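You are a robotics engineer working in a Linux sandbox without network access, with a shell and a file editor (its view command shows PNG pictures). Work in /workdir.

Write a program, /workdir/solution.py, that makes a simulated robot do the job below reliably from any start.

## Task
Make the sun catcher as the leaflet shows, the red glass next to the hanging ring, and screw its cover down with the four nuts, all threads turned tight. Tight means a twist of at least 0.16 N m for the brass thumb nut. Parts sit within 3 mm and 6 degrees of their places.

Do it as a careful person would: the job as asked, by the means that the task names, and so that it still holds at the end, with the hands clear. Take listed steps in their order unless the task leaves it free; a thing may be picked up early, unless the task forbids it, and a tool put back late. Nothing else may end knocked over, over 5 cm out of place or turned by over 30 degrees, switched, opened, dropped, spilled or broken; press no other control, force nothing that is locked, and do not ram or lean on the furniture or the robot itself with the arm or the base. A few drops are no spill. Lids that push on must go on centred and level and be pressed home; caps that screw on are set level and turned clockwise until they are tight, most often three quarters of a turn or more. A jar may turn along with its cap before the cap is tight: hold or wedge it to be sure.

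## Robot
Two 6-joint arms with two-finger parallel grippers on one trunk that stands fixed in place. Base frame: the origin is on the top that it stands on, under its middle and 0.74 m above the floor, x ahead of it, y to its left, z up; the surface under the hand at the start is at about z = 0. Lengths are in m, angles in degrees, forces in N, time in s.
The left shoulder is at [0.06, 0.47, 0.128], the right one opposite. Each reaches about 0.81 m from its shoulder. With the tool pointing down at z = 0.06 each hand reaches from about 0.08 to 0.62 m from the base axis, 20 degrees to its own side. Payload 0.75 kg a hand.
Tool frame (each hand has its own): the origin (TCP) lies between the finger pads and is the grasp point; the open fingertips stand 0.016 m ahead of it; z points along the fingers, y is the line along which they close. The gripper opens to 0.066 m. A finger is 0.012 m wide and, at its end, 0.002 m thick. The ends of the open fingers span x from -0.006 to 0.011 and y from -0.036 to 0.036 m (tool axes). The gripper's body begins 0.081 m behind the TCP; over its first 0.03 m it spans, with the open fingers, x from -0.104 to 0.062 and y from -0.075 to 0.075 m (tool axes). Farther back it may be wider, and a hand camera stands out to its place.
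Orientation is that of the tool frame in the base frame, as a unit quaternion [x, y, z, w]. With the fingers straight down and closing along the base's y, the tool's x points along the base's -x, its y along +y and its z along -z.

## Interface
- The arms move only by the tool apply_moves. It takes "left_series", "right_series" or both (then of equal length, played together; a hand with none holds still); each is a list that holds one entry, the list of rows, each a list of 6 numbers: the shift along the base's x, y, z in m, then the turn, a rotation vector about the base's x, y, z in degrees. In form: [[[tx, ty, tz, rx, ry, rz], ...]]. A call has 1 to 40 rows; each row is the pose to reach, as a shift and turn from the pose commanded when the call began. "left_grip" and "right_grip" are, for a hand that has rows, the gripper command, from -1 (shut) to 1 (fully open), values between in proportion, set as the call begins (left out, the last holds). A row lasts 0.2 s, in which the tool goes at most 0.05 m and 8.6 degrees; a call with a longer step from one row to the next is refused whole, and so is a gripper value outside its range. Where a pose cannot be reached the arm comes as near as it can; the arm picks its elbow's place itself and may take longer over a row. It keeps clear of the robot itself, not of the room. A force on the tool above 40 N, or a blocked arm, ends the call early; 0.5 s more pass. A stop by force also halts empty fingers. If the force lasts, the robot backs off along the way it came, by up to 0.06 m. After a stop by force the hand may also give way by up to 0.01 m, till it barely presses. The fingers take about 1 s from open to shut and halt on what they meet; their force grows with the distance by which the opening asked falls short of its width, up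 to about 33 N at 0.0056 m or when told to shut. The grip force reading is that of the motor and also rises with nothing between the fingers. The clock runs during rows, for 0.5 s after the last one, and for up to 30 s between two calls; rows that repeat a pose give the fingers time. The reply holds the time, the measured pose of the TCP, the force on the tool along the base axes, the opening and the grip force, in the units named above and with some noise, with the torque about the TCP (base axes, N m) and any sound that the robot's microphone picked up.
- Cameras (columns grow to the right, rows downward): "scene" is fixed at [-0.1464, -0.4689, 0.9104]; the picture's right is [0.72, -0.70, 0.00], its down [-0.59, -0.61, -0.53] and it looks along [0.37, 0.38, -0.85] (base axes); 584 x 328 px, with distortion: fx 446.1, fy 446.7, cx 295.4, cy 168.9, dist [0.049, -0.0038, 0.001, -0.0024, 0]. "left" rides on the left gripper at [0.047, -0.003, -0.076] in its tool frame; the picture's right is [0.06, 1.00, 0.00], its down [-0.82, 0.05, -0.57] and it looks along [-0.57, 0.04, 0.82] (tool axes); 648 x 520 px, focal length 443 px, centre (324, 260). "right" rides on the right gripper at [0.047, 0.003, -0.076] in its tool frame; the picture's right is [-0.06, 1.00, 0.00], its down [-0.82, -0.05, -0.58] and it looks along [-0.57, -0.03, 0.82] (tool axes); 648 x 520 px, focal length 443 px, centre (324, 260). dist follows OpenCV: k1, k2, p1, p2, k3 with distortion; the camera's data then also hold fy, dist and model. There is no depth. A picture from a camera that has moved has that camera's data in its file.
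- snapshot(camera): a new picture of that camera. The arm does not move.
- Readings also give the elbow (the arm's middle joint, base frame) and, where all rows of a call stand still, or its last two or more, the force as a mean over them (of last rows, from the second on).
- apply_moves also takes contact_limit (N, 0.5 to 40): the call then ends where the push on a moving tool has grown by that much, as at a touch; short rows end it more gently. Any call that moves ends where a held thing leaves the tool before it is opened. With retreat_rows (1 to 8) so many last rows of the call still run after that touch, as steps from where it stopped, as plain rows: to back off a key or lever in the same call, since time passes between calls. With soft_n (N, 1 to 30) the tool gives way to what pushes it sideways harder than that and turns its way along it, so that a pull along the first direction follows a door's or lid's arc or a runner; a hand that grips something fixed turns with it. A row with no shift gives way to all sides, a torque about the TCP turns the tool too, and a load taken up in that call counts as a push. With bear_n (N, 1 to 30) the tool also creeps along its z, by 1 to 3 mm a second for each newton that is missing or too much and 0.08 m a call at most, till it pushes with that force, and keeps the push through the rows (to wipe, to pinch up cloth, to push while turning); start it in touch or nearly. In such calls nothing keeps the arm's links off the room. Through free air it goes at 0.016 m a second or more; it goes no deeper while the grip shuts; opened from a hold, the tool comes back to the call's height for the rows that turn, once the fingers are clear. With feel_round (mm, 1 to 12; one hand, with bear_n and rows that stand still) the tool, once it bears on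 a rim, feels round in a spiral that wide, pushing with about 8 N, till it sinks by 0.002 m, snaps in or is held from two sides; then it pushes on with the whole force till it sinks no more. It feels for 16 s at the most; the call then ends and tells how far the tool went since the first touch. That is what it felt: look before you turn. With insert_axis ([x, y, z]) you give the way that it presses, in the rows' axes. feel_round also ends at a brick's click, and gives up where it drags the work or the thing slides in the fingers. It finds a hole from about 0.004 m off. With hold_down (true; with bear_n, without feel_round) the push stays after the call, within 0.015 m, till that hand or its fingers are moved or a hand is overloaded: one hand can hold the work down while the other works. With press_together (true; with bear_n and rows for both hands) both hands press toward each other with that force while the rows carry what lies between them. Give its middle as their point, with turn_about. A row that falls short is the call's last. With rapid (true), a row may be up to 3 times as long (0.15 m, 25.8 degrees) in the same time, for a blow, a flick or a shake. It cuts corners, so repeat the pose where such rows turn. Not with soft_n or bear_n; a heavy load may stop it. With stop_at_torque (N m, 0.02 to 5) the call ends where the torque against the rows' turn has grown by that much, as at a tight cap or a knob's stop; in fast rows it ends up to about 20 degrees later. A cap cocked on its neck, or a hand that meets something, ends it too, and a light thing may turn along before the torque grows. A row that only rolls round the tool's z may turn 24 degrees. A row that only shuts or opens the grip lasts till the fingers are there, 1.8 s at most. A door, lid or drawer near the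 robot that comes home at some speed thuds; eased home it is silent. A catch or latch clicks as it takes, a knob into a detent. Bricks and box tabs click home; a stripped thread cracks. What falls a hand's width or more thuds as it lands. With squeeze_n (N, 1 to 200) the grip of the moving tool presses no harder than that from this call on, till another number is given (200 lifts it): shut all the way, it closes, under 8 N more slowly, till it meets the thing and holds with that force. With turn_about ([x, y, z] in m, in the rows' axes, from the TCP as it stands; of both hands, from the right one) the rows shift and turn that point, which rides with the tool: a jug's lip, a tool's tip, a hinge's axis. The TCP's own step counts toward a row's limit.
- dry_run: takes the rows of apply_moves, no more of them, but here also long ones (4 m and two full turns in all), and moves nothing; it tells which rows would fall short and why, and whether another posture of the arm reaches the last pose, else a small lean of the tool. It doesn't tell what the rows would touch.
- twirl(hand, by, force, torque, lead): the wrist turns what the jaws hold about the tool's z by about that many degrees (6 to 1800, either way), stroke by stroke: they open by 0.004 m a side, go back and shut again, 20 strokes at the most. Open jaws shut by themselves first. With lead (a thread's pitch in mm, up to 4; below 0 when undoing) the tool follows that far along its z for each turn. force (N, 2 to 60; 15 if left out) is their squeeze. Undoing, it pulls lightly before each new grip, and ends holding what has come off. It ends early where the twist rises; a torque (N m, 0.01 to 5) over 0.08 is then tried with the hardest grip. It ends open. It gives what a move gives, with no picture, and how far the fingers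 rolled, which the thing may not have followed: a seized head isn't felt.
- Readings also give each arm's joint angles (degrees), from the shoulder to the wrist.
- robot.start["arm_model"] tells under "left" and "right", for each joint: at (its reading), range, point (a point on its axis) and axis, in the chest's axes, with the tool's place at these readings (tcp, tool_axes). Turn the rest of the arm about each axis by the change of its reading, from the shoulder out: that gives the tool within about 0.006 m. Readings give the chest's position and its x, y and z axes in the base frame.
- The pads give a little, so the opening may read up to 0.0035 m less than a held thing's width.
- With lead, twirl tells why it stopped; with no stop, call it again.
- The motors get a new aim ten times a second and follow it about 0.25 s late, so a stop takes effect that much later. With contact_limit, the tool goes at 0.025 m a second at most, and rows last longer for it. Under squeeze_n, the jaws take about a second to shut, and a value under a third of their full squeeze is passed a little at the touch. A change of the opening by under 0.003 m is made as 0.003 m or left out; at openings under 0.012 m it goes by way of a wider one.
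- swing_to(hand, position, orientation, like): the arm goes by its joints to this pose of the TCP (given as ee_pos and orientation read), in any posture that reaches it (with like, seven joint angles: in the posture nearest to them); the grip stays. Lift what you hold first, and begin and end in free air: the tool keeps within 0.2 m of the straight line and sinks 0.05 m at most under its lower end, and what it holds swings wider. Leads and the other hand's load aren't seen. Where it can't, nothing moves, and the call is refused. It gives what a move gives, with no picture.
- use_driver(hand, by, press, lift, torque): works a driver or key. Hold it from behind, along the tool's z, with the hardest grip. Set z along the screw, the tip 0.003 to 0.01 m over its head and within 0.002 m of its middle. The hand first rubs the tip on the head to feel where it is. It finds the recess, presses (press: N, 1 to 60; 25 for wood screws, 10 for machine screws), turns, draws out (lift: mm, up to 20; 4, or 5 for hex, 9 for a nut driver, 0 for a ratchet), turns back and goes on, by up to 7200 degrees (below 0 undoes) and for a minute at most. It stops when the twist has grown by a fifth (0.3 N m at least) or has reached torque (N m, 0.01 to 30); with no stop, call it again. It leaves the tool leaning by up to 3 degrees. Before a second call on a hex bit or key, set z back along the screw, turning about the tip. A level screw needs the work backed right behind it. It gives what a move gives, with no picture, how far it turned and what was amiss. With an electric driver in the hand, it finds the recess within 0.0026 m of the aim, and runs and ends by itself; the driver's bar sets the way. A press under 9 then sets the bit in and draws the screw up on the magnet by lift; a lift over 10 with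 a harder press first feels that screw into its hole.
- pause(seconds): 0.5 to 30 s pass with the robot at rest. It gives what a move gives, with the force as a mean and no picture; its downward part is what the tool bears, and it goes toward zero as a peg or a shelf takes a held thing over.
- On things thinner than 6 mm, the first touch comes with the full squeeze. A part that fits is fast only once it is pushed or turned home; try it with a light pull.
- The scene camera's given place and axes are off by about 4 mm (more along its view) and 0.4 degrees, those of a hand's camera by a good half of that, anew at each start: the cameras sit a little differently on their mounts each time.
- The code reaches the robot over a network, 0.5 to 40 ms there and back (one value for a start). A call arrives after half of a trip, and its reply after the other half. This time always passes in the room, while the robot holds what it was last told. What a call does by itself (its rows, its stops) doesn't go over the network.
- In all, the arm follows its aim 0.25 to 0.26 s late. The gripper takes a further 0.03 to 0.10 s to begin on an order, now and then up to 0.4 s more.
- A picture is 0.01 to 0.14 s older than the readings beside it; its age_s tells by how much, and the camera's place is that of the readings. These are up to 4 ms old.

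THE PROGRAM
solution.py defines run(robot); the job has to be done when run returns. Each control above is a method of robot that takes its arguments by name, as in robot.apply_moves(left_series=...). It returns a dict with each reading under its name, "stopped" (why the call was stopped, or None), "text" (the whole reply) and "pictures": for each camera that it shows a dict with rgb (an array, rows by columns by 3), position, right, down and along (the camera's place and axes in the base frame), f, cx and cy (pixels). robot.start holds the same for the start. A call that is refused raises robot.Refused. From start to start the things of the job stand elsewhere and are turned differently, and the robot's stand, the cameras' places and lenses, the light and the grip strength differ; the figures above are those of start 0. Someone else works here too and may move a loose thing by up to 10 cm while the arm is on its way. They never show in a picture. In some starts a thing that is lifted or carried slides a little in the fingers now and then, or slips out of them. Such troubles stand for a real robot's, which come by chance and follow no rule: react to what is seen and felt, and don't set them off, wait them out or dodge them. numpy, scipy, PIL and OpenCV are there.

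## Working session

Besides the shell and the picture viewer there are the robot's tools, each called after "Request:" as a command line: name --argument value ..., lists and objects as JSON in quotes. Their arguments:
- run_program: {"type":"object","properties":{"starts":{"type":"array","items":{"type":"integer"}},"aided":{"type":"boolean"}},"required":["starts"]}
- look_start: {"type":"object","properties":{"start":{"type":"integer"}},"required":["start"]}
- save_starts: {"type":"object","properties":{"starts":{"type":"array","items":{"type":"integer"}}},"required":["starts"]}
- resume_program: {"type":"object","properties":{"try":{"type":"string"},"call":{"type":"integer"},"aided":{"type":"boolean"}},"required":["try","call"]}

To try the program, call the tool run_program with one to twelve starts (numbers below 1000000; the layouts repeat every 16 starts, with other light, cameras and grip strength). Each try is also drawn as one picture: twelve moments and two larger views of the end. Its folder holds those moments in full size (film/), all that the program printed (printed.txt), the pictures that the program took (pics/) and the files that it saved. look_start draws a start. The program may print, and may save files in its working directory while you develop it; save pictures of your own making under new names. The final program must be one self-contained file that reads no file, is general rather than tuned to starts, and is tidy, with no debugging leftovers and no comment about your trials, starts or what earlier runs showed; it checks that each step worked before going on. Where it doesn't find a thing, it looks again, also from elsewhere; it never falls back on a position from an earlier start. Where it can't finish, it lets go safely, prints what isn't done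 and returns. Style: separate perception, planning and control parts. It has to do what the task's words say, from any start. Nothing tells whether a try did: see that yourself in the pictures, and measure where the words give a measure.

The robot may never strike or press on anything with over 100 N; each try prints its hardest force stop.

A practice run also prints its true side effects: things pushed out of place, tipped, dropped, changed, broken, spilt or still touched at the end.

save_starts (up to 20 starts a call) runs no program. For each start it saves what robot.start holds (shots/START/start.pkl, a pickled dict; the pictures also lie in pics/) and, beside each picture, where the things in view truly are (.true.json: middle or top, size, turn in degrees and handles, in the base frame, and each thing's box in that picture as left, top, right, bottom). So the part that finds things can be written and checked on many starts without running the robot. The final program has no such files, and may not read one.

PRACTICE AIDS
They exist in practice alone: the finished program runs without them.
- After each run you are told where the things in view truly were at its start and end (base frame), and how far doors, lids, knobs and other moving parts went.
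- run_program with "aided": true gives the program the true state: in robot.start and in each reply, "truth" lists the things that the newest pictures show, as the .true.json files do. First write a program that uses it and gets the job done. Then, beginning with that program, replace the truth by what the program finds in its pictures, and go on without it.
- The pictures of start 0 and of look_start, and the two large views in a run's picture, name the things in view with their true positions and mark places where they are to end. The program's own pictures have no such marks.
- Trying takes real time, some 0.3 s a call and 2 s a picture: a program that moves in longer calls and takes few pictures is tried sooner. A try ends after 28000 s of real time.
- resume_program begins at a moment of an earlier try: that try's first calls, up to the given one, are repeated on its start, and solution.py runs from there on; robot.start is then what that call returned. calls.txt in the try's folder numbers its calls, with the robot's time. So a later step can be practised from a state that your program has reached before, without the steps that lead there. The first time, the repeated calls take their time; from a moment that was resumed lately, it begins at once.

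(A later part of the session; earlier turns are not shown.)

```bash
cd /workdir && ls && wc -l src/*.py
```

```text
dev
pics
runs
shots
solution.py
src
start0
    28 src/00_head.py
   170 src/10_geometry.py
   212 src/20_shapes.py
   464 src/30_perception.py
   142 src/35_bench.py
   341 src/40_planning.py
   279 src/50_control.py
   603 src/60_job.py
  2239 total
```

```bash
cd /workdir && cat src/00_head.py src/10_geometry.py src/20_shapes.py
```

```text
"""Assemble the sun catcher: glass into the frame, cover over the studs, four nuts tight.

The file has five parts: geometry, the shapes of the parts, perception, planning and
control. The job at the end strings them together in the leaflet's order.
"""

import contextlib
import itertools
from dataclasses import dataclass
from functools import cached_property

import cv2
import numpy as np
from scipy.optimize import least_squares
from scipy.spatial.transform import Rotation

MM = 0.001
DEG = np.pi / 180


class Trouble(Exception):
    """A step did not work out."""


class GivingUp(Exception):
    """A step did not work out however often it was tried."""


# ======================================================================
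# Geometry
# ======================================================================

UP = np.array([0.0, 0.0, 1.0])


def unit(v):
    return np.asarray(v, float) / np.linalg.norm(v, axis=-1, keepdims=True)


def rotation(vector):
    return cv2.Rodrigues(np.asarray(vector, float))[0]


def rotation_vector(matrix):
    return Rotation.from_matrix(matrix[:3, :3]).as_rotvec()


def rotation_toward(axis):
    """The least turn that brings the z axis to this direction."""
    axis = unit(axis)
    normal = np.array([-axis[1], axis[0], 0.0])
    return rotation(normal * np.arctan2(np.linalg.norm(normal), axis[2]) / max(np.linalg.norm(normal), 1e-12))


def pose(position=(0.0, 0.0, 0.0), turn=(0.0, 0.0, 0.0)):
    """A 4 x 4 pose from a position and a rotation (matrix or vector)."""
    turn = np.asarray(turn, float)
    result = np.eye(4)
    result[:3, :3] = turn if turn.ndim == 2 else rotation(turn)
    result[:3, 3] = position
    return result


def level_pose(position, yaw):
    return pose(position, (0.0, 0.0, yaw))


def inverse(t):
    return pose(-t[:3, :3].T @ t[:3, 3], t[:3, :3].T)


def apply(t, points):
    return np.asarray(points) @ t[:3, :3].T + t[:3, 3]


def shifted(t, shift):
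    return pose(t[:3, 3] + shift, t[:3, :3])


def nudged(t, step):
    """The pose shifted by step[:3] and turned about its own origin by step[3:]."""
    return pose(t[:3, 3] + step[:3], rotation(step[3:]) @ t[:3, :3])


def difference(target, start):
    """The step for which nudged(start, step) is target."""
    return np.r_[target[:3, 3] - start[:3, 3], rotation_vector(target[:3, :3] @ start[:3, :3].T)]


def yaw_of(t):
    return np.arctan2(t[1, 0] - t[0, 1], t[0, 0] + t[1, 1])


def tilt_of(t):
    return np.arccos(np.clip(t[2, 2], -1.0, 1.0))


def wrap(angle, period=2 * np.pi):
    return (angle + period / 2) % period - period / 2


def heading(angle):
    return np.array([np.cos(angle), np.sin(angle), 0.0])


def flat_distance(a, b):
    return float(np.hypot(a[0] - b[0], a[1] - b[1]))


def circle(radius, count, z=0.0, phase=0.0):
    angles = phase + np.arange(count) * 2 * np.pi / count
    return np.c_[radius * np.cos(angles), radius * np.sin(angles), np.full(count, z)]


def hand_pose(position, yaw, pitch=0.0):
    """Fingers down, the camera looking toward yaw; a pitch above 0 steepens its view."""
    down = np.diag([-1.0, 1.0, -1.0])
    return pose(position, rotation((0, 0, yaw)) @ rotation((0, pitch, 0)) @ down)


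class Kinematics:
    """The nominal chain of one arm."""

    JOINTS = [0, 1, 3, 4, 5, 6]
    MARGIN = np.radians([6.0, 4.0, 7.0, 6.0, 4.0, 9.0])

    def __init__(self, start, side):
        model, chest = start["arm_model"][side], np.array(start["chest position"])
        self.home = np.radians(model["at"])[self.JOINTS]
        self.points = np.array(model["point"])[self.JOINTS] + chest
        self.axes = unit(np.array(model["axis"])[self.JOINTS])
        self.limits = np.radians(model["range"])[self.JOINTS]
        tool_axes = Rotation.from_matrix(np.array(model["tool_axes"]).T).as_matrix()
        self.tool = pose(np.array(model["tcp"]) + chest, tool_axes)
        self.shoulder = self.points[1]
        self.clockwise = -np.sign(self.axes[5, 2])

    def chain(self, q):
        """The tool's pose, and each joint's axis and a point on it."""
        turn, shift = np.eye(3), np.zeros(3)
        axes, points = np.empty((6, 3)), np.empty((6, 3))
        for i, angle in enumerate(q - self.home):
            axes[i], points[i] = turn @ self.axes[i], turn @ self.points[i] + shift
            turn = turn @ rotation(self.axes[i] * angle)
            shift = points[i] - turn @ self.points[i]
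        return pose(shift, turn) @ self.tool, axes, points

    def forward(self, q):
        return self.chain(q)[0]

    def jacobian(self, q):
        tool, axes, points = self.chain(q)
        return tool, np.vstack([np.cross(axes, tool[:3, 3] - points).T, axes.T])

    def levers(self, q):
        """How far out the wrist hangs from the shoulder and from the elbow."""
        _, axes, points = self.chain(q)
        result = np.zeros(6)
        for i in (1, 2):
            result[i] = np.cross(points[4] - points[i], -UP) @ axes[i]
        return result

    def solve(self, target, seed):
        """The joints near seed that give target, or None. Limits are not checked."""
        q = np.array(seed, float)
        for _ in range(60):
            tool, jacobian = self.jacobian(q)
            error = difference(target, tool)
            if np.abs(error).max() < 2e-6:
                return q
            step = np.linalg.solve(jacobian.T @ jacobian + 1e-6 * np.eye(6), jacobian.T @ error)
            q += step * min(1.0, 0.4 / np.abs(step).max())
        return None

    def seed(self, target):
        """A rough elbow-up posture for a downward target."""
        q = self.home.copy()
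        now, wanted = self.tool[:3, 3] - self.shoulder, target[:3, 3] - self.shoulder
        swing = wrap(np.arctan2(wanted[1], wanted[0]) - np.arctan2(now[1], now[0]))
        q[0] += swing * np.sign(self.axes[0, 2])
        roll = wrap(rotation_vector(target[:3, :3] @ self.forward(q)[:3, :3].T)[2])
        q[5] = wrap(q[5] - roll * self.clockwise)
        return q

    def between(self, first, last, share):
        """A posture on the way: round the shoulder and about the wrist by the joints, else in a straight line."""
        middle = first + share * (last - first)
        ends = [self.forward(np.r_[middle[0], q[1:5], middle[5]]) for q in (first, last)]
        q = self.solve(nudged(ends[0], share * difference(ends[1], ends[0])), middle)
        return middle if q is None else q

    def rolled(self, q, wrist):
        """The posture with the wrist at this angle, counted clockwise from above."""
        return np.r_[q[:5], self.clockwise * wrist]

    def allowed(self, q, share=1.0):
        """Whether the joints keep this share of their margins from their limits."""
        return bool(np.all((q > self.limits[:, 0] + share * self.MARGIN) & (q < self.limits[:, 1] - share * self.MARGIN)))
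# ======================================================================
# The shapes and colours of the parts
# ======================================================================

FULL_OPENING = 0.066
FINGER_TIP = 16 * MM  # ahead of the TCP
PAD_MIDDLE = 3 * MM  # along the tool's x

PLATE_RADIUS = 95 * MM
FRAME_TOP = 12 * MM
POCKET_FLOOR = 3 * MM
STUD_CIRCLE, STUD_RADIUS, STUD_TOP = 83 * MM, 3 * MM, 40 * MM
RING_CIRCLE, RING_RADIUS = 105 * MM, 11 * MM
COVER_THICKNESS, COVER_STORED_TOP, COVER_HOLE_RADIUS = 6 * MM, 26 * MM, 3.75 * MM
GLASS_HEIGHT, GLASS_BEVEL, GLASS_BEVEL_HEIGHT = 18 * MM, 1.2 * MM, 1.8 * MM
COVER_TOP = POCKET_FLOOR + GLASS_HEIGHT + COVER_THICKNESS
WEDGE_INNER, WEDGE_OUTER, SUN_APOTHEM = 34 * MM, 69 * MM, 21 * MM
WEDGE_MIDDLE = (WEDGE_INNER + WEDGE_OUTER) / 2
NUT_RADIUS, NUT_HEIGHT, NUT_BORE, NUT_BEVEL, NUT_COLLAR = 11.15 * MM, 13 * MM, 4.4 * MM, 0.5 * MM, 3 * MM
THREAD_PITCH, THREAD_LENGTH = 1 * MM, 6 * MM  # a nut slides down its stud to this far above the cover
LEAFLET_WIDTH, LEAFLET_DEPTH, LEAFLET_HEIGHT = 0.42, 0.193, 0.265
EIGHTH = np.pi / 4


def ramp(x):
    return np.clip(x + 0.5, 0.0, 1.0)


@dataclass(frozen=True)
class Paint:
    """A range of hues (degrees) and of saturations."""

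    hues: tuple
    saturations: tuple
    darkest: float = 0.12
    shaded_walls: bool = False

    def likeness(self, hsv):
        middle, half = np.mean(self.hues), np.ptp(self.hues) / 2
        hue = ramp((half - np.abs(wrap(hsv[..., 0] - middle, 360))) / (2 + 0.2 * half))
        saturation = ramp((hsv[..., 1] - self.saturations[0]) / 0.1) * ramp((self.saturations[1] - hsv[..., 1]) / 0.08)
        return hue * saturation * ramp((hsv[..., 2] - self.darkest) / 0.06)


PAINTS = {
    "red": Paint((-14, 10), (0.5, 1.1)),
    "orange": Paint((11, 25), (0.72, 1.1), 0.3),
    "amber": Paint((34, 54), (0.65, 1.1), 0.3),
    "green": Paint((90, 135), (0.42, 1.1)),
    "blue": Paint((208, 245), (0.45, 1.1)),
    "brass": Paint((29, 56), (0.55, 1.1)),
    "wood": Paint((17, 34), (0.5, 0.92), shaded_walls=True),
}


def octagon(apothem, z=0.0, phase=0.0):
    return circle(apothem / np.cos(EIGHTH / 2), 8, z, phase)


def trapezoid(inner, outer, half_spoke, z=0.0):
    """One eighth of the ring between two radii, along x, less half a spoke on either side."""
    near, far = np.array([inner, outer]) * np.tan(EIGHTH / 2) - half_spoke / np.cos(EIGHTH / 2)
    return np.array([[inner, -near, z], [outer, -far, z], [outer, far, z], [inner, near, z]])


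def sides(polygon):
    return np.stack([polygon, np.roll(polygon, -1, axis=0)], axis=1)


def outside_by(polygon, points):
    """Roughly how far points lie outside a convex, anticlockwise polygon, seen from above."""
    normals = unit(np.cross(np.roll(polygon, -1, axis=0) - polygon, UP))
    return (points @ normals.T - (polygon * normals).sum(axis=1)).max(axis=-1)


class Plate:
    """The top face of a fretted disc. Its x axis runs along a spoke.

    Windows 0 to 7 go round from that spoke and window 8 is in the middle. Glass stands
    out of those that are filled.
    """

    paint = PAINTS["wood"]
    area = np.pi * PLATE_RADIUS ** 2

    def __init__(self, apothem, inner, outer, half_spoke, filled=()):
        window = trapezoid(inner, outer, half_spoke)
        self.windows = [apply(level_pose((0, 0, 0), (k + 0.5) * EIGHTH), window) for k in range(8)] + [octagon(apothem)]
        self.filled = [self.windows[k] for k in filled]
        self.rim = circle(PLATE_RADIUS, 120)
        self.corners = self.rim[::5] - COVER_THICKNESS * UP
        whole = np.concatenate([sides(w[::-1]) for w in self.windows])
        cuts = np.linspace(whole[:, 0], whole[:, 1], 7, axis=1)
        self.all_edges = np.concatenate([sides(self.rim), np.stack([cuts[:, :-1], cuts[:, 1:]], axis=2).reshape(-1, 2, 3)])

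    def edges(self, eye):
        """The edges to look for from eye, each with the part on its left."""
        middles = self.all_edges.mean(axis=1)
        sight = middles + (eye - middles) / max(eye[2], 0.03) * np.array([5 * MM, 9 * MM])[:, None, None]
        clear = np.ones(len(middles), bool)
        for window in self.filled:
            clear &= (outside_by(window, sight) > 0.8 * MM).all(axis=0)
        return self.all_edges[clear]


class Solid:
    """A prism with a bevel round its top, and its origin in its middle.

    rings are its outlines from the foot up to the bevel and on top; hole is that of a bore.
    turns are guesses at its yaw, one of which is near whichever way it lies, and
    flanks are the directions of the side faces on which it may come to stand.
    """

    def __init__(self, paint, rings, turns, flanks, hole=np.empty((0, 3))):
        self.paint, self.corners = paint, np.concatenate(rings)
        tilts = [np.zeros(3)] + [heading(k * np.pi / 3) * 22 * DEG for k in range(6)]
        self.attitudes = [rotation(tilt) @ rotation(yaw * UP) for yaw in turns for tilt in tilts]
        self.attitudes += [rotation(yaw * UP) @ rotation((0, np.pi / 2, 0)) @ rotation(-flank * UP)
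                           for yaw in np.radians(np.arange(0, 360, 15)) for flank in flanks]
        self.creases = np.concatenate([sides(ring) for ring in rings[1:]])
        below = np.concatenate(rings[:-1])
        self.facing = unit(np.cross(self.creases[:, 1] - self.creases[:, 0], self.creases[:, 0] - below))
        self.drop = np.linalg.norm(np.cross(unit(self.creases[:, 1] - self.creases[:, 0]), self.creases[:, 0] - below), axis=1)
        self.hole = sides(hole[::-1])
        self.height = np.ptp(self.corners[:, 2])
        moments = cv2.moments((rings[-2][:, :2] / MM).astype(np.float32))
        self.area = moments["m00"] * MM ** 2
        self.centroid = np.array([moments["m10"], moments["m01"], 0.0]) / moments["m00"] * MM

    def silhouette(self, eye):
        rays = (self.corners - eye) @ rotation_toward(eye)
        hull = cv2.convexHull((rays[:, :2] / -rays[:, 2:] * 1000).astype(np.float32), returnPoints=False)
        return sides(self.corners[hull.ravel()])

    def edges(self, eye):
        """The silhouette, and each crease that has a face wide enough to see below it."""
        if eye[2] < self.height:
            return self.silhouette(eye)
        sight = eye - self.creases[:, 0]
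        width = self.drop * (self.facing * sight).sum(axis=1) / (sight ** 2).sum(axis=1)
        return np.concatenate([self.silhouette(eye), self.creases[width > 0.008], self.hole])


def glass(colour, sunk=0.0):
    """The sun or a wedge, less its sunk foot. The x axis runs square to two parallel faces, outward for a wedge."""
    top = GLASS_HEIGHT / 2
    rings = []
    for z, inset in ((sunk - top, 0.0), (top - GLASS_BEVEL_HEIGHT, 0.0), (top, GLASS_BEVEL)):
        if colour == "amber":
            rings.append(octagon(SUN_APOTHEM - inset, z, EIGHTH / 2))
        else:
            rings.append(trapezoid(WEDGE_INNER + inset, WEDGE_OUTER - inset, 6 * MM + inset, z) - [WEDGE_MIDDLE, 0, 0])
    period, flanks = (45, [0]) if colour == "amber" else (360, [0, 112.5, -112.5])
    return Solid(PAINTS[colour], rings, np.radians(np.arange(0, period, 15)), np.radians(flanks))


def nut():
    top = NUT_HEIGHT / 2
    profile = [(0.6 * NUT_RADIUS, -top), (NUT_RADIUS, NUT_COLLAR - top), (NUT_RADIUS, top - NUT_BEVEL), (NUT_RADIUS - NUT_BEVEL, top)]
    return Solid(PAINTS["brass"], [circle(radius, 32, z) for radius, z in profile], [0.0], [0.0], circle(NUT_BORE, 16, top))


def frame_with(filled):
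    return Plate(21.6 * MM, 33.4 * MM, 69.6 * MM, 5.4 * MM, filled)


FRAME = frame_with(())
COVER = Plate(18.6 * MM, 36.4 * MM, 66.6 * MM, 8.4 * MM)
WEDGES = ("red", "orange", "green", "blue")
COLOURS = ("amber", *WEDGES)
SOLIDS = {colour: glass(colour) for colour in COLOURS} | {"brass": nut()}
SEATED = {colour: glass(colour, FRAME_TOP - POCKET_FLOOR) for colour in COLOURS} | {"brass": nut()}


def finger_corners(opening, side):
    """Corners of one finger's hull in the tool frame; side is 1 or -1."""
    corners = np.array([[9, 0, 16], [9, 2, 16], [-2, 0, 16], [-2, 2, 16],
                        [20, 6, -40], [20, 27, -40], [-22.5, 6, -40], [-22.5, 27, -40]]) * MM
    return (corners + [0, opening / 2, 0]) * [1, side, 1]


@dataclass(frozen=True)
class Slot:
    """Where a part belongs on the frame: the number of its window, or of its stud."""

    kind: str
    number: int = 0

    def __str__(self):
        return {"amber": "the sun", "cover": "the cover", "brass": f"the nut on stud {self.number + 1}"}.get(
            self.kind, f"the {self.kind} glass in pocket {self.number + 1}")

    @property
    def places(self):
        """The part's right poses in the axes of the frame's top, whose x points to the ring."""
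        glass_top = POCKET_FLOOR + GLASS_HEIGHT - FRAME_TOP
        if self.kind == "cover":
            return [level_pose((glass_top + COVER_THICKNESS) * UP, 2 * k * EIGHTH) for k in range(4)]
        if self.kind == "brass":
            stud = heading((2 * self.number + 1) * EIGHTH) * STUD_CIRCLE
            return [level_pose(stud + (glass_top + COVER_THICKNESS + NUT_HEIGHT / 2) * UP, k * 15 * DEG) for k in range(24)]
        middle = (glass_top - GLASS_HEIGHT / 2) * UP
        if self.kind == "amber":
            return [level_pose(middle, (k + 0.5) * EIGHTH) for k in range(8)]
        angle = (self.number + 0.5) * EIGHTH
        return [level_pose(middle + heading(angle) * WEDGE_MIDDLE, angle)]


GLASS_SLOTS = [Slot("amber", 8), Slot("red", 0), Slot("red", 7), Slot("orange", 1), Slot("orange", 6),
               Slot("blue", 3), Slot("blue", 4), Slot("green", 2), Slot("green", 5)]
COVER_SLOT = Slot("cover")
NUT_SLOTS = [Slot("brass", k) for k in (0, 2, 1, 3)]
```

```bash
cd /workdir && cat src/30_perception.py
```

```text
# ======================================================================
# Perception: the hand cameras and what they show
# ======================================================================


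def picture_pose(picture):
    axes = np.c_[picture["right"], picture["down"], picture["along"]]
    return pose(picture["position"], Rotation.from_matrix(axes).as_matrix())


def to_hsv(rgb):
    return cv2.cvtColor(np.clip(rgb, 0, 255).astype(np.float32) / 255, cv2.COLOR_RGB2HSV)


def sample(image, pixels, interpolation=cv2.INTER_LINEAR, outside=0):
    grid = np.asarray(pixels, np.float32).reshape(-1, pixels.shape[-2], 2)
    values = cv2.remap(image, grid, None, interpolation, borderMode=cv2.BORDER_CONSTANT, borderValue=outside)
    return values.reshape(pixels.shape[:-1] + image.shape[2:])


class Calibration:
    """An arm's true tool and camera poses for its joint readings.

    The values are six joint offsets, the give of shoulder and elbow under the arm's
    weight, and the camera's shift and turn on its mount.
    """

    MOUNTS = {"left": (0.047, -0.0028, -0.0757), "right": (0.047, 0.0028, -0.0757)}
    SPREAD = np.r_[[3 * DEG] * 6, [1 * DEG] * 2, [5 * MM] * 3, [1.5 * DEG] * 3]
    NOISE = np.r_[[0.3 * MM] * 3, [0.08 * DEG] * 3]

    def __init__(self, kin, picture, side):
        self.kin = kin
        camera = picture_pose(picture)
        self.mount = pose(self.MOUNTS[side], (inverse(kin.tool) @ camera)[:3, :3])
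        self.bias = camera[:3, 3] - (kin.tool @ self.mount)[:3, 3]
        self.values = np.zeros(14)
        self.fitted = False

    def errors(self, q, values=None):
        values = self.values if values is None else values
        return values[:6] + np.r_[0, values[6:8], 0, 0, 0] * self.kin.levers(q)

    def tool(self, q, values=None):
        return self.kin.forward(q + self.errors(q, values))

    def lens(self, values=None):
        values = self.values if values is None else values
        return nudged(self.mount, values[8:14])

    def joints_of_picture(self, picture, seed):
        q = self.kin.solve(shifted(picture_pose(picture), -self.bias) @ inverse(self.mount), seed)
        return seed if q is None else q

    def posture(self, target, near, margin=1.0):
        """The joint readings at which the tool truly is at target, or None."""
        close = np.abs(difference(target, self.kin.forward(near))) < [0.08] * 3 + [0.6] * 3
        q = self.kin.solve(target, near if close.all() else self.kin.seed(target))
        if q is None:
            return None
        q -= self.errors(q - self.errors(q))
        q[5] = wrap(q[5])
        return q if self.kin.allowed(q, margin) else None

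    def fit(self, sightings):
        """Fit the values to (joints, the frame's pose in the camera) pairs; return the frame, or None if they disagree."""
        first = self.tool(sightings[0][0]) @ self.lens() @ sightings[0][1]

        def frame(x):
            return level_pose((x[14], x[15], FRAME_TOP), x[16])

        def misses(x):
            rows = []
            for q, seen in sightings:
                camera = frame(x) @ inverse(seen)
                step = difference(self.tool(q, x), camera @ inverse(self.lens(x)))
                rows.append(step / self.NOISE)
            return np.array(rows)

        start = np.r_[self.values, first[:2, 3], yaw_of(first)]
        scale = np.r_[self.SPREAD, 0.01, 0.01, 0.05]
        x = least_squares(lambda x: np.r_[misses(x).ravel(), x[:14] / self.SPREAD], start,
                          x_scale=scale, loss="soft_l1", f_scale=2.0).x
        if np.linalg.norm(misses(x), axis=1).max() > 12:
            return None
        self.values, self.fitted = x[:14], True
        return frame(x)


def link(models, frames):
    """Turn the arms' first joints until both put the frame in one place; return it, or None if they cannot."""

    def turned(turns):
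        feet = [pose(model.kin.points[0]) for model in models]
        return [foot @ pose(turn=model.kin.axes[0] * turn) @ inverse(foot) @ frame
                for model, foot, frame, turn in zip(models, feet, frames, turns)]

    def misses(turns):
        return np.r_[difference(*turned(turns))[[0, 1, 5]] / [MM, MM, 0.3 * DEG], turns / (2 * DEG)]

    result = least_squares(misses, np.zeros(2))
    if np.linalg.norm(result.fun) > 7:
        return None
    for model, turn in zip(models, result.x):
        model.values[0] += turn
    return turned(result.x)[0]


class View:
    """One picture of a hand camera."""

    def __init__(self, picture, model, q, opening):
        self.rgb = picture["rgb"].astype(np.float32)
        self.focal, self.centre = picture["f"], np.array([picture["cx"], picture["cy"]])
        self.model, self.q, self.opening = model, q, opening
        self.update()

    def update(self):
        """Take up the arm's newest calibration."""
        self.tool = self.model.tool(self.q)
        self.camera = self.tool @ self.model.lens()
        self.to_camera = inverse(self.camera)
        self.eye = self.camera[:3, 3]
        self.fingers = np.zeros(self.rgb.shape[:2], np.uint8)
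        for side in (-1, 1):
            self.fill(self.fingers, apply(self.tool, finger_corners(self.opening, side)), 5 if self.model.fitted else 25)

    @cached_property
    def hsv(self):
        return to_hsv(cv2.GaussianBlur(self.rgb, (0, 0), 1.0))

    def project(self, points):
        seen = apply(self.to_camera, points)
        return seen[..., :2] / np.maximum(seen[..., 2:], 0.01) * self.focal + self.centre

    def rays(self, pixels):
        flat = (np.asarray(pixels, float) - self.centre) / self.focal
        return unit(np.concatenate([flat, np.ones_like(flat[..., :1])], axis=-1)) @ self.camera[:3, :3].T

    def on_level(self, pixels, z):
        rays = self.rays(pixels)
        return self.eye + rays * (z - self.eye[2]) / np.minimum(rays[..., 2:], -0.05)

    def fill(self, mask, corners, margin):
        hull = cv2.convexHull(np.clip(self.project(corners), -3000, 3000).round().astype(np.int32))
        cv2.fillConvexPoly(mask, hull, 1)
        cv2.polylines(mask, [hull], True, 1, 2 * margin)

    def hidden(self, occluders=()):
        """The mask of what the fingers and these convex things cover."""
        mask = self.fingers.copy()
        for corners in occluders:
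            self.fill(mask, corners, 3)
        return mask

    def outline(self, edges_from, place, spacing=4.0):
        """Points on a shape's edges in its own axes, their pixels and outward normals."""
        edges = edges_from(apply(inverse(place), self.eye))
        ends = self.project(apply(place, edges))
        runs = ends[:, 1] - ends[:, 0]
        lengths = np.linalg.norm(runs, axis=1) + 1e-9
        totals = np.cumsum(np.minimum(lengths, 400))
        marks = np.arange(spacing / 2, totals[-1], spacing)
        index = np.searchsorted(totals, marks)
        share = 1 - (totals[index] - marks) / np.minimum(lengths, 400)[index]
        points = edges[index, 0] + share[:, None] * (edges[index, 1] - edges[index, 0])
        normals = (runs / lengths[:, None])[index][:, ::-1] * [-1, 1]
        return points, self.project(apply(place, points)), normals

    def find_edges(self, paint, pixels, normals, reach, hidden):
        """Along each normal, where the paint ends (nan where it is not seen to)."""
        offsets = np.arange(-reach - 3, reach + 3.01, 0.5)
        line = pixels[:, None] + normals[:, None] * offsets[:, None]
        along = normals[:, None, ::-1] * [1, -1]
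        profile = sum(sample(self.rgb, line + k * along, cv2.INTER_CUBIC) for k in (-1.3, 0, 1.3)) / 3
        hsv = to_hsv(profile)
        likeness = paint.likeness(hsv)
        if paint.shaded_walls:
            likeness *= hsv[..., 2] / 0.5
        clear = sample(hidden, line, cv2.INTER_NEAREST, 1) == 0
        step = np.linalg.norm(profile[:, 8:-4] - profile[:, 4:-8], axis=2)
        fall = likeness[:, :-12] - likeness[:, 12:]
        peak = (step >= np.roll(step, 1, axis=1)) & (step >= np.roll(step, -1, axis=1))
        peak &= clear[:, :-12] & clear[:, 12:] & (step > 9) & (fall > -0.3)
        peak[:, [0, -1]] = False
        offsets = offsets[6:-6]
        evidence = np.sqrt(step) * (0.3 + np.maximum(fall, 0)) * peak / (1 + 1.5 * (offsets / reach) ** 2)
        rows, best = np.arange(len(pixels)), np.clip(evidence.argmax(axis=1), 1, len(offsets) - 2)
        before, at, after = (step[rows, best + k] for k in (-1, 0, 1))
        found = offsets[best] + 0.25 * (before - after) / np.minimum(before - 2 * at + after, -1e-3)
        return np.where(evidence[rows, best] > 0, found, np.nan)


@dataclass
class Fit:
    """A pose, its covariance in its own axes, and how much of the outline is in sight and was found."""

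    place: np.ndarray
    covariance: np.ndarray
    in_sight: float
    support: float
    count: int

    @property
    def position(self):
        return self.place[:3, 3]


def own_step(place, step):
    return place @ pose(step[:3], step[3:])


def fit_pose(shape, views, guess, spread, reaches, occluders=(), prior=None):
    """Fit a pose to the shape's edges in the views. spread is the prior's, in the shape's own axes."""
    prior = guess if prior is None else prior
    masks = [view.hidden(occluders) for view in views]
    place, slips = guess, np.zeros((len(views), 3))
    size = 6 + slips.size
    stiffness = np.r_[1 / np.asarray(spread) ** 2, np.full(slips.size, 1 / (0.4 * MM if len(views) > 1 else 1e-6) ** 2)]
    for reach in reaches:
        marks, total, visible = [], 0, 0
        for view, mask, slip in zip(views, masks, slips):
            points, pixels, normals = view.outline(shape.edges, shifted(place, slip), 4.0 if reach < 6 else 7.0)
            free = sample(mask, pixels[None], cv2.INTER_NEAREST, 1)[0] == 0
            total, visible = total + len(points), visible + free.sum()
            points, pixels, normals = points[free], pixels[free], normals[free]
            offsets = view.find_edges(shape.paint, pixels, normals, reach, mask) if free.any() else np.empty(0)
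            found = np.isfinite(offsets)
            marks.append((points[found], (pixels + normals * offsets[:, None])[found], normals[found]))
        for _ in range(3):
            away = inverse(prior) @ place
            matrix = np.diag(stiffness)
            gradient = stiffness * np.r_[away[:3, 3], rotation_vector(away), slips.ravel()]
            inliers = 0
            for i, (view, (points, targets, normals)) in enumerate(zip(views, marks)):
                to_camera = view.to_camera @ shifted(place, slips[i])
                seen = apply(to_camera, points)
                flat = seen[:, :2] / seen[:, 2:]
                misses = ((flat * view.focal + view.centre - targets) * normals).sum(axis=1)
                pull = np.c_[normals, -(normals * flat).sum(axis=1)] * view.focal / seen[:, 2:]
                own = pull @ to_camera[:3, :3]
                jacobian = np.zeros((len(points), size))
                jacobian[:, :6] = np.c_[own, np.cross(points, own)]
                jacobian[:, 6 + 3 * i:9 + 3 * i] = pull @ view.to_camera[:3, :3]
                noise = max(0.6, reach / 4)
                weights = 1 / (noise ** 2 + misses ** 2)
                matrix += jacobian.T @ (jacobian * weights[:, None])
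                gradient += jacobian.T @ (weights * misses)
                inliers += (np.abs(misses) < 1.0).sum()
            step = -np.linalg.solve(matrix, gradient)
            place, slips = own_step(place, step[:6]), slips + step[6:].reshape(-1, 3)
    return Fit(place, np.linalg.inv(matrix)[:6, :6], visible / max(total, 1), inliers / max(visible, 1), int(inliers))


def refit(shape, views, guess, spread, starts, occluders=()):
    """The best of several fits, begun at these steps away from the guess."""
    fits = [fit_pose(shape, views, guess, spread, (5, 3, 2), occluders)]
    fits += [fit_pose(shape, views, own_step(guess, step), spread, (11, 7, 4, 3, 2), occluders, guess) for step in starts]
    return max(fits, key=lambda fit: fit.count)


def around(*steps):
    """No step, and each of these (millimetres and degrees) either way."""
    steps = np.array(steps) * np.repeat([MM, DEG], 3)
    return np.concatenate([np.zeros((1, 6)), steps, -steps])


def top_view(view, image, middle, half, cell, z):
    """The image as seen from straight above, with rows along y and columns along x; 0 where hidden."""
    steps = np.arange(-half, half + 1) * cell
    x, y = np.meshgrid(middle[0] + steps, middle[1] + steps)
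    pixels = view.project(np.stack([x, y, np.full_like(x, z)], axis=-1))
    return sample(image * (1 - view.fingers), pixels)


def locate_plate(plate, view, near, z, half_range):
    """Rough poses of a plate within half_range of near, the best first. Their yaw holds to an eighth turn."""
    cell, size = 2.5 * MM, 44
    half = size + int(half_range / cell)
    wood = top_view(view, 2 * plate.paint.likeness(view.hsv).astype(np.float32) - 1, near, half, cell, z)
    found = []
    for scale, yaw in itertools.product((0.92, 1.0, 1.08), np.arange(10) * EIGHTH / 10):
        template = np.zeros((2 * size + 1,) * 2, np.float32)
        for polygon, value in [(plate.rim * 1.07, -1), (plate.rim, 1)] + [(w, -1) for w in plate.windows]:
            corners = apply(level_pose((0, 0, 0), yaw), polygon)[:, :2] * scale / cell + size
            cv2.fillPoly(template, [np.round(corners * 16).astype(np.int32)], value, shift=4)
        _, score, _, cell_at = cv2.minMaxLoc(cv2.matchTemplate(wood, template, cv2.TM_CCORR) / np.abs(template).sum())
        middle = np.r_[near[:2] + (np.array(cell_at) + size - half) * cell, z]
        found.append((score, level_pose(view.eye + (middle - view.eye) / scale, yaw)))
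    return [place for score, place in sorted(found, key=lambda f: -f[0])[:3] if score > 0.15]


FREE = np.r_[[20 * MM] * 3, [8 * DEG] * 3]


def find_plate(plate, view, near, z, half_range, occluders=()):
    """The plate's pose from one view, or None."""
    fits = [fit_pose(plate, [view], guess, FREE, (14, 9, 5, 3, 2), occluders)
            for guess in locate_plate(plate, view, np.asarray(near, float), z, half_range)]
    best = max(fits, key=lambda fit: fit.count, default=None)
    return best if best and best.support > 0.5 and best.count > 100 else None


@dataclass
class Blob:
    """A patch of one paint. size is its area over that of the part; doubt runs from 0 to about 1."""

    pixel: np.ndarray
    position: np.ndarray
    size: float
    doubt: float


def find_blobs(view, solid, z=0.012):
    mask = (solid.paint.likeness(view.hsv) > 0.5).astype(np.uint8) * (1 - view.fingers)
    mask = cv2.morphologyEx(cv2.morphologyEx(mask, cv2.MORPH_OPEN, np.ones((3, 3))), cv2.MORPH_CLOSE, np.ones((5, 5)))
    rim = cv2.dilate(view.fingers, np.ones((5, 5)), borderValue=1)
    blobs = []
    for contour in cv2.findContours(mask, cv2.RETR_EXTERNAL, cv2.CHAIN_APPROX_NONE)[0]:
        hull = cv2.convexHull(contour)
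        moments = cv2.moments(hull)
        if moments["m00"] < 60 or cv2.contourArea(contour) < 0.25 * moments["m00"]:
            continue
        pixel = np.array([moments["m10"], moments["m01"]]) / moments["m00"]
        position = view.on_level(pixel, z)
        seen = apply(view.to_camera, position)
        size = moments["m00"] * seen[2] ** 3 / np.linalg.norm(seen) / view.focal ** 2 / solid.area
        cut = rim[contour[:, 0, 1], contour[:, 0, 0]].mean() > 0.08
        roundness = moments["m00"] / np.pi / cv2.minEnclosingCircle(hull)[1] ** 2
        slant = np.linalg.norm(seen) / (view.eye[2] - z)
        doubt = abs(np.log(size / 1.05)) + 0.3 * cut + 2 * max(0.0, 0.65 - roundness) + 0.3 * max(0.0, slant - 1.3)
        blobs.append(Blob(pixel, position, size, doubt))
    return blobs


def nearest_blob(view, solid, near, radius):
    blobs = [b for b in find_blobs(view, solid, near[2]) if 0.3 < b.size < 3.2 and flat_distance(b.position, near) < radius]
    return min(blobs, key=lambda b: flat_distance(b.position, near), default=None)


def crossing(views, pixels, z):
    """The point nearest to the pixels' rays, drawn a little toward the height z."""
    matrix, vector = 0.02 * np.outer(UP, UP), 0.02 * z * UP
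    for view, pixel in zip(views, pixels):
        ray = view.rays(pixel)
        across = np.eye(3) - np.outer(ray, ray)
        matrix, vector = matrix + across, vector + across @ view.eye
    return np.linalg.solve(matrix, vector)


def contrast(solid, view, likeness, place):
    """How much better the paint fits just inside the outline than just outside."""
    _, pixels, normals = view.outline(solid.silhouette, place, 10.0)
    inside, outside = sample(likeness, np.stack([pixels - 3 * normals, pixels + 3 * normals]))
    return float(np.mean(inside - outside))


LYING = np.r_[[10 * MM] * 3, 15 * DEG, 15 * DEG, 30 * DEG]


def find_solid(solid, views, near, radius, occluders=()):
    """The pose of a loose part that lies within radius of near, or None."""
    sightings = [(view, blob) for view in views if (blob := nearest_blob(view, solid, near, radius))]
    if not sightings:
        return None
    views = [view for view, _ in sightings]
    middle = crossing(views, [blob.pixel for _, blob in sightings], near[2])
    maps = [cv2.GaussianBlur(solid.paint.likeness(view.hsv).astype(np.float32), (0, 0), 3) for view in views]
    guesses = [pose(middle, attitude) @ pose(-solid.centroid) for attitude in solid.attitudes]
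    guesses.sort(key=lambda g: -sum(contrast(solid, view, likeness, g) for view, likeness in zip(views, maps)))
    fits = [fit_pose(solid, views, guess, LYING, (12, 8, 5, 3, 2), occluders) for guess in guesses[:8]]
    best = max(fits, key=lambda fit: fit.count)
    for _ in range(2):
        if 0.4 < best.support < 0.88:
            best = refit(solid, views, best.place, LYING, around((0, 0, 3, 0, 0, 0), (0, 0, 0, 8, 0, 0), (0, 0, 0, 0, 8, 0)), occluders)
    return best


def shows_collar(view, nut):
    """Whether the face on top of a nut is not smooth but carries the collar, which belongs underneath."""
    top = fit_pose(SOLIDS["brass"], [view], nut, np.r_[[1 * MM] * 3, [1 * DEG] * 3], (3, 2)).place
    pixels = view.project(apply(top, np.stack([circle(r, 36, NUT_HEIGHT / 2) for r in np.arange(5.5, 9.6, 0.5) * MM])))
    free = ~sample(view.fingers, pixels, cv2.INTER_NEAREST, 1).any(axis=0)
    brightness = sample(view.rgb.mean(axis=2), pixels)[:, free]
    return free.sum() > 12 and np.median(np.abs(np.diff(brightness, 2, axis=0)).max(axis=0)) > 0.33 * (brightness.mean() + 5)


def attitude_of_nut(views, nut):
    """A nut's fitted pose, turned over if it shows its collar, and spun until its y axis is level."""
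    if tilt_of(nut) < 45 * DEG and np.mean([shows_collar(view, nut) for view in views]) >= 0.5:
        nut = nut @ pose(NUT_COLLAR * UP, (np.pi, 0, 0))
    return nut @ pose(turn=np.arctan2(nut[2, 1], nut[2, 0]) * UP)


def ring_evidence(view, frame):
    """For each of the eight spokes, how much a brass ring shows at its end."""
    likeness = PAINTS["brass"].likeness(view.hsv).astype(np.float32)
    evidence = np.zeros(8)
    for k in range(8):
        middle = heading(k * EIGHTH) * RING_CIRCLE
        band, eye = (view.project(apply(frame, middle + circle(r, 24, -3 * MM)))[None] for r in (9.3 * MM, 5 * MM))
        free = sample(view.fingers, band, cv2.INTER_NEAREST, 1) == 0
        evidence[k] = np.mean(free * (sample(likeness, band) - sample(likeness, eye)))
    return evidence


def in_eighths(place, like):
    """A plate's pose, turned by whole eighths to the yaw nearest to that of like."""
    return place @ level_pose((0, 0, 0), np.round((yaw_of(like) - yaw_of(place)) / EIGHTH) * EIGHTH)


def hole_evidence(view, cover):
    """How much more the odd spokes of the cover look drilled than the even ones."""
    evidence = 0.0
    for k in range(8):
        middle = heading(k * EIGHTH) * STUD_CIRCLE
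        pixels = np.stack([view.project(apply(cover, middle + circle(r * COVER_HOLE_RADIUS, 12))) for r in (0.5, 1.7)])
        if not sample(view.fingers, pixels, cv2.INTER_NEAREST, 1).any():
            hole, wood = sample(view.rgb, pixels)
            evidence += np.linalg.norm(hole - wood.mean(axis=0), axis=1).mean() / np.linalg.norm(wood.mean(axis=0)) * (-1) ** (k + 1)
    return evidence


def rail_evidence(view, cover):
    """How much more the rails under the cover seem to run along its x axis than along its y axis."""
    evidence = np.zeros(8)
    for k in range(8):
        spots = heading((k + 0.5) * EIGHTH) * 50 * MM + circle(4 * MM, 8, -COVER_THICKNESS)
        pixels = view.project(apply(cover, spots))[None]
        colour = sample(view.hsv, pixels)[0]
        evidence[k] = np.nan if sample(view.fingers, pixels, cv2.INTER_NEAREST, 1).any() else np.mean(colour[:, 1] * colour[:, 2])
    across, along = evidence[[1, 2, 5, 6]], evidence[[0, 3, 4, 7]]
    return 0.0 if np.isnan(across).all() or np.isnan(along).all() else np.nanmean(across) - np.nanmean(along)


def paper_likeness(view):
    hue, saturation, value = np.moveaxis(view.hsv, -1, 0)
    greenish = ramp((60 - np.abs(hue - 140)) / 10) * ramp((saturation - 0.07) / 0.03)
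    return (ramp((0.2 - saturation) / 0.06) * ramp((value - 0.42) / 0.1) * (1 - greenish)).astype(np.float32)


def locate_leaflet(views):
    """The middle of the leaflet's front foot, with x pointing into the leaflet, or None."""
    middle, cell, half, size = np.array([0.5, 0.0]), 5 * MM, 100, 54
    paper = np.clip(sum(top_view(view, 2 * paper_likeness(view) - 1, middle, half, cell, 0.0) for view in views), -1, 1)
    end, found = LEAFLET_WIDTH / 2, []
    for yaw in np.radians(np.arange(-20, 21, 2.5)):
        template = np.zeros((2 * size + 1,) * 2, np.float32)
        for near, far, side, value in ((-0.02, 0.012, end + 0.05, -1), (0.0, 0.02, end, 1)):
            corners = apply(level_pose((0, 0, 0), yaw), [[near, -side, 0], [far, -side, 0], [far, side, 0], [near, side, 0]])
            cv2.fillPoly(template, [np.round((corners[:, :2] / cell + size) * 16).astype(np.int32)], value, shift=4)
        template[template < 0] *= (template > 0).sum() / (template < 0).sum()
        _, score, _, at = cv2.minMaxLoc(cv2.matchTemplate(paper, template, cv2.TM_CCORR) / np.abs(template).sum())
        found.append((score, level_pose(np.r_[middle + (np.array(at) + size - half) * cell, 0.0], yaw)))
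    score, place = max(found, key=lambda f: f[0])
    return place if score > 0.3 else None


def shades(view, points):
    """The colour at these places without its brightness; nan where it is hidden."""
    pixels = view.project(points)[None]
    rgb = sample(cv2.GaussianBlur(view.rgb, (0, 0), 2), pixels)[0] + 1
    hidden = (sample(view.fingers, pixels, cv2.INTER_NEAREST, 1)[0] > 0) | (rgb.max(axis=1) < 45)
    return np.where(hidden[:, None], np.nan, rgb / rgb.sum(axis=1, keepdims=True))
```

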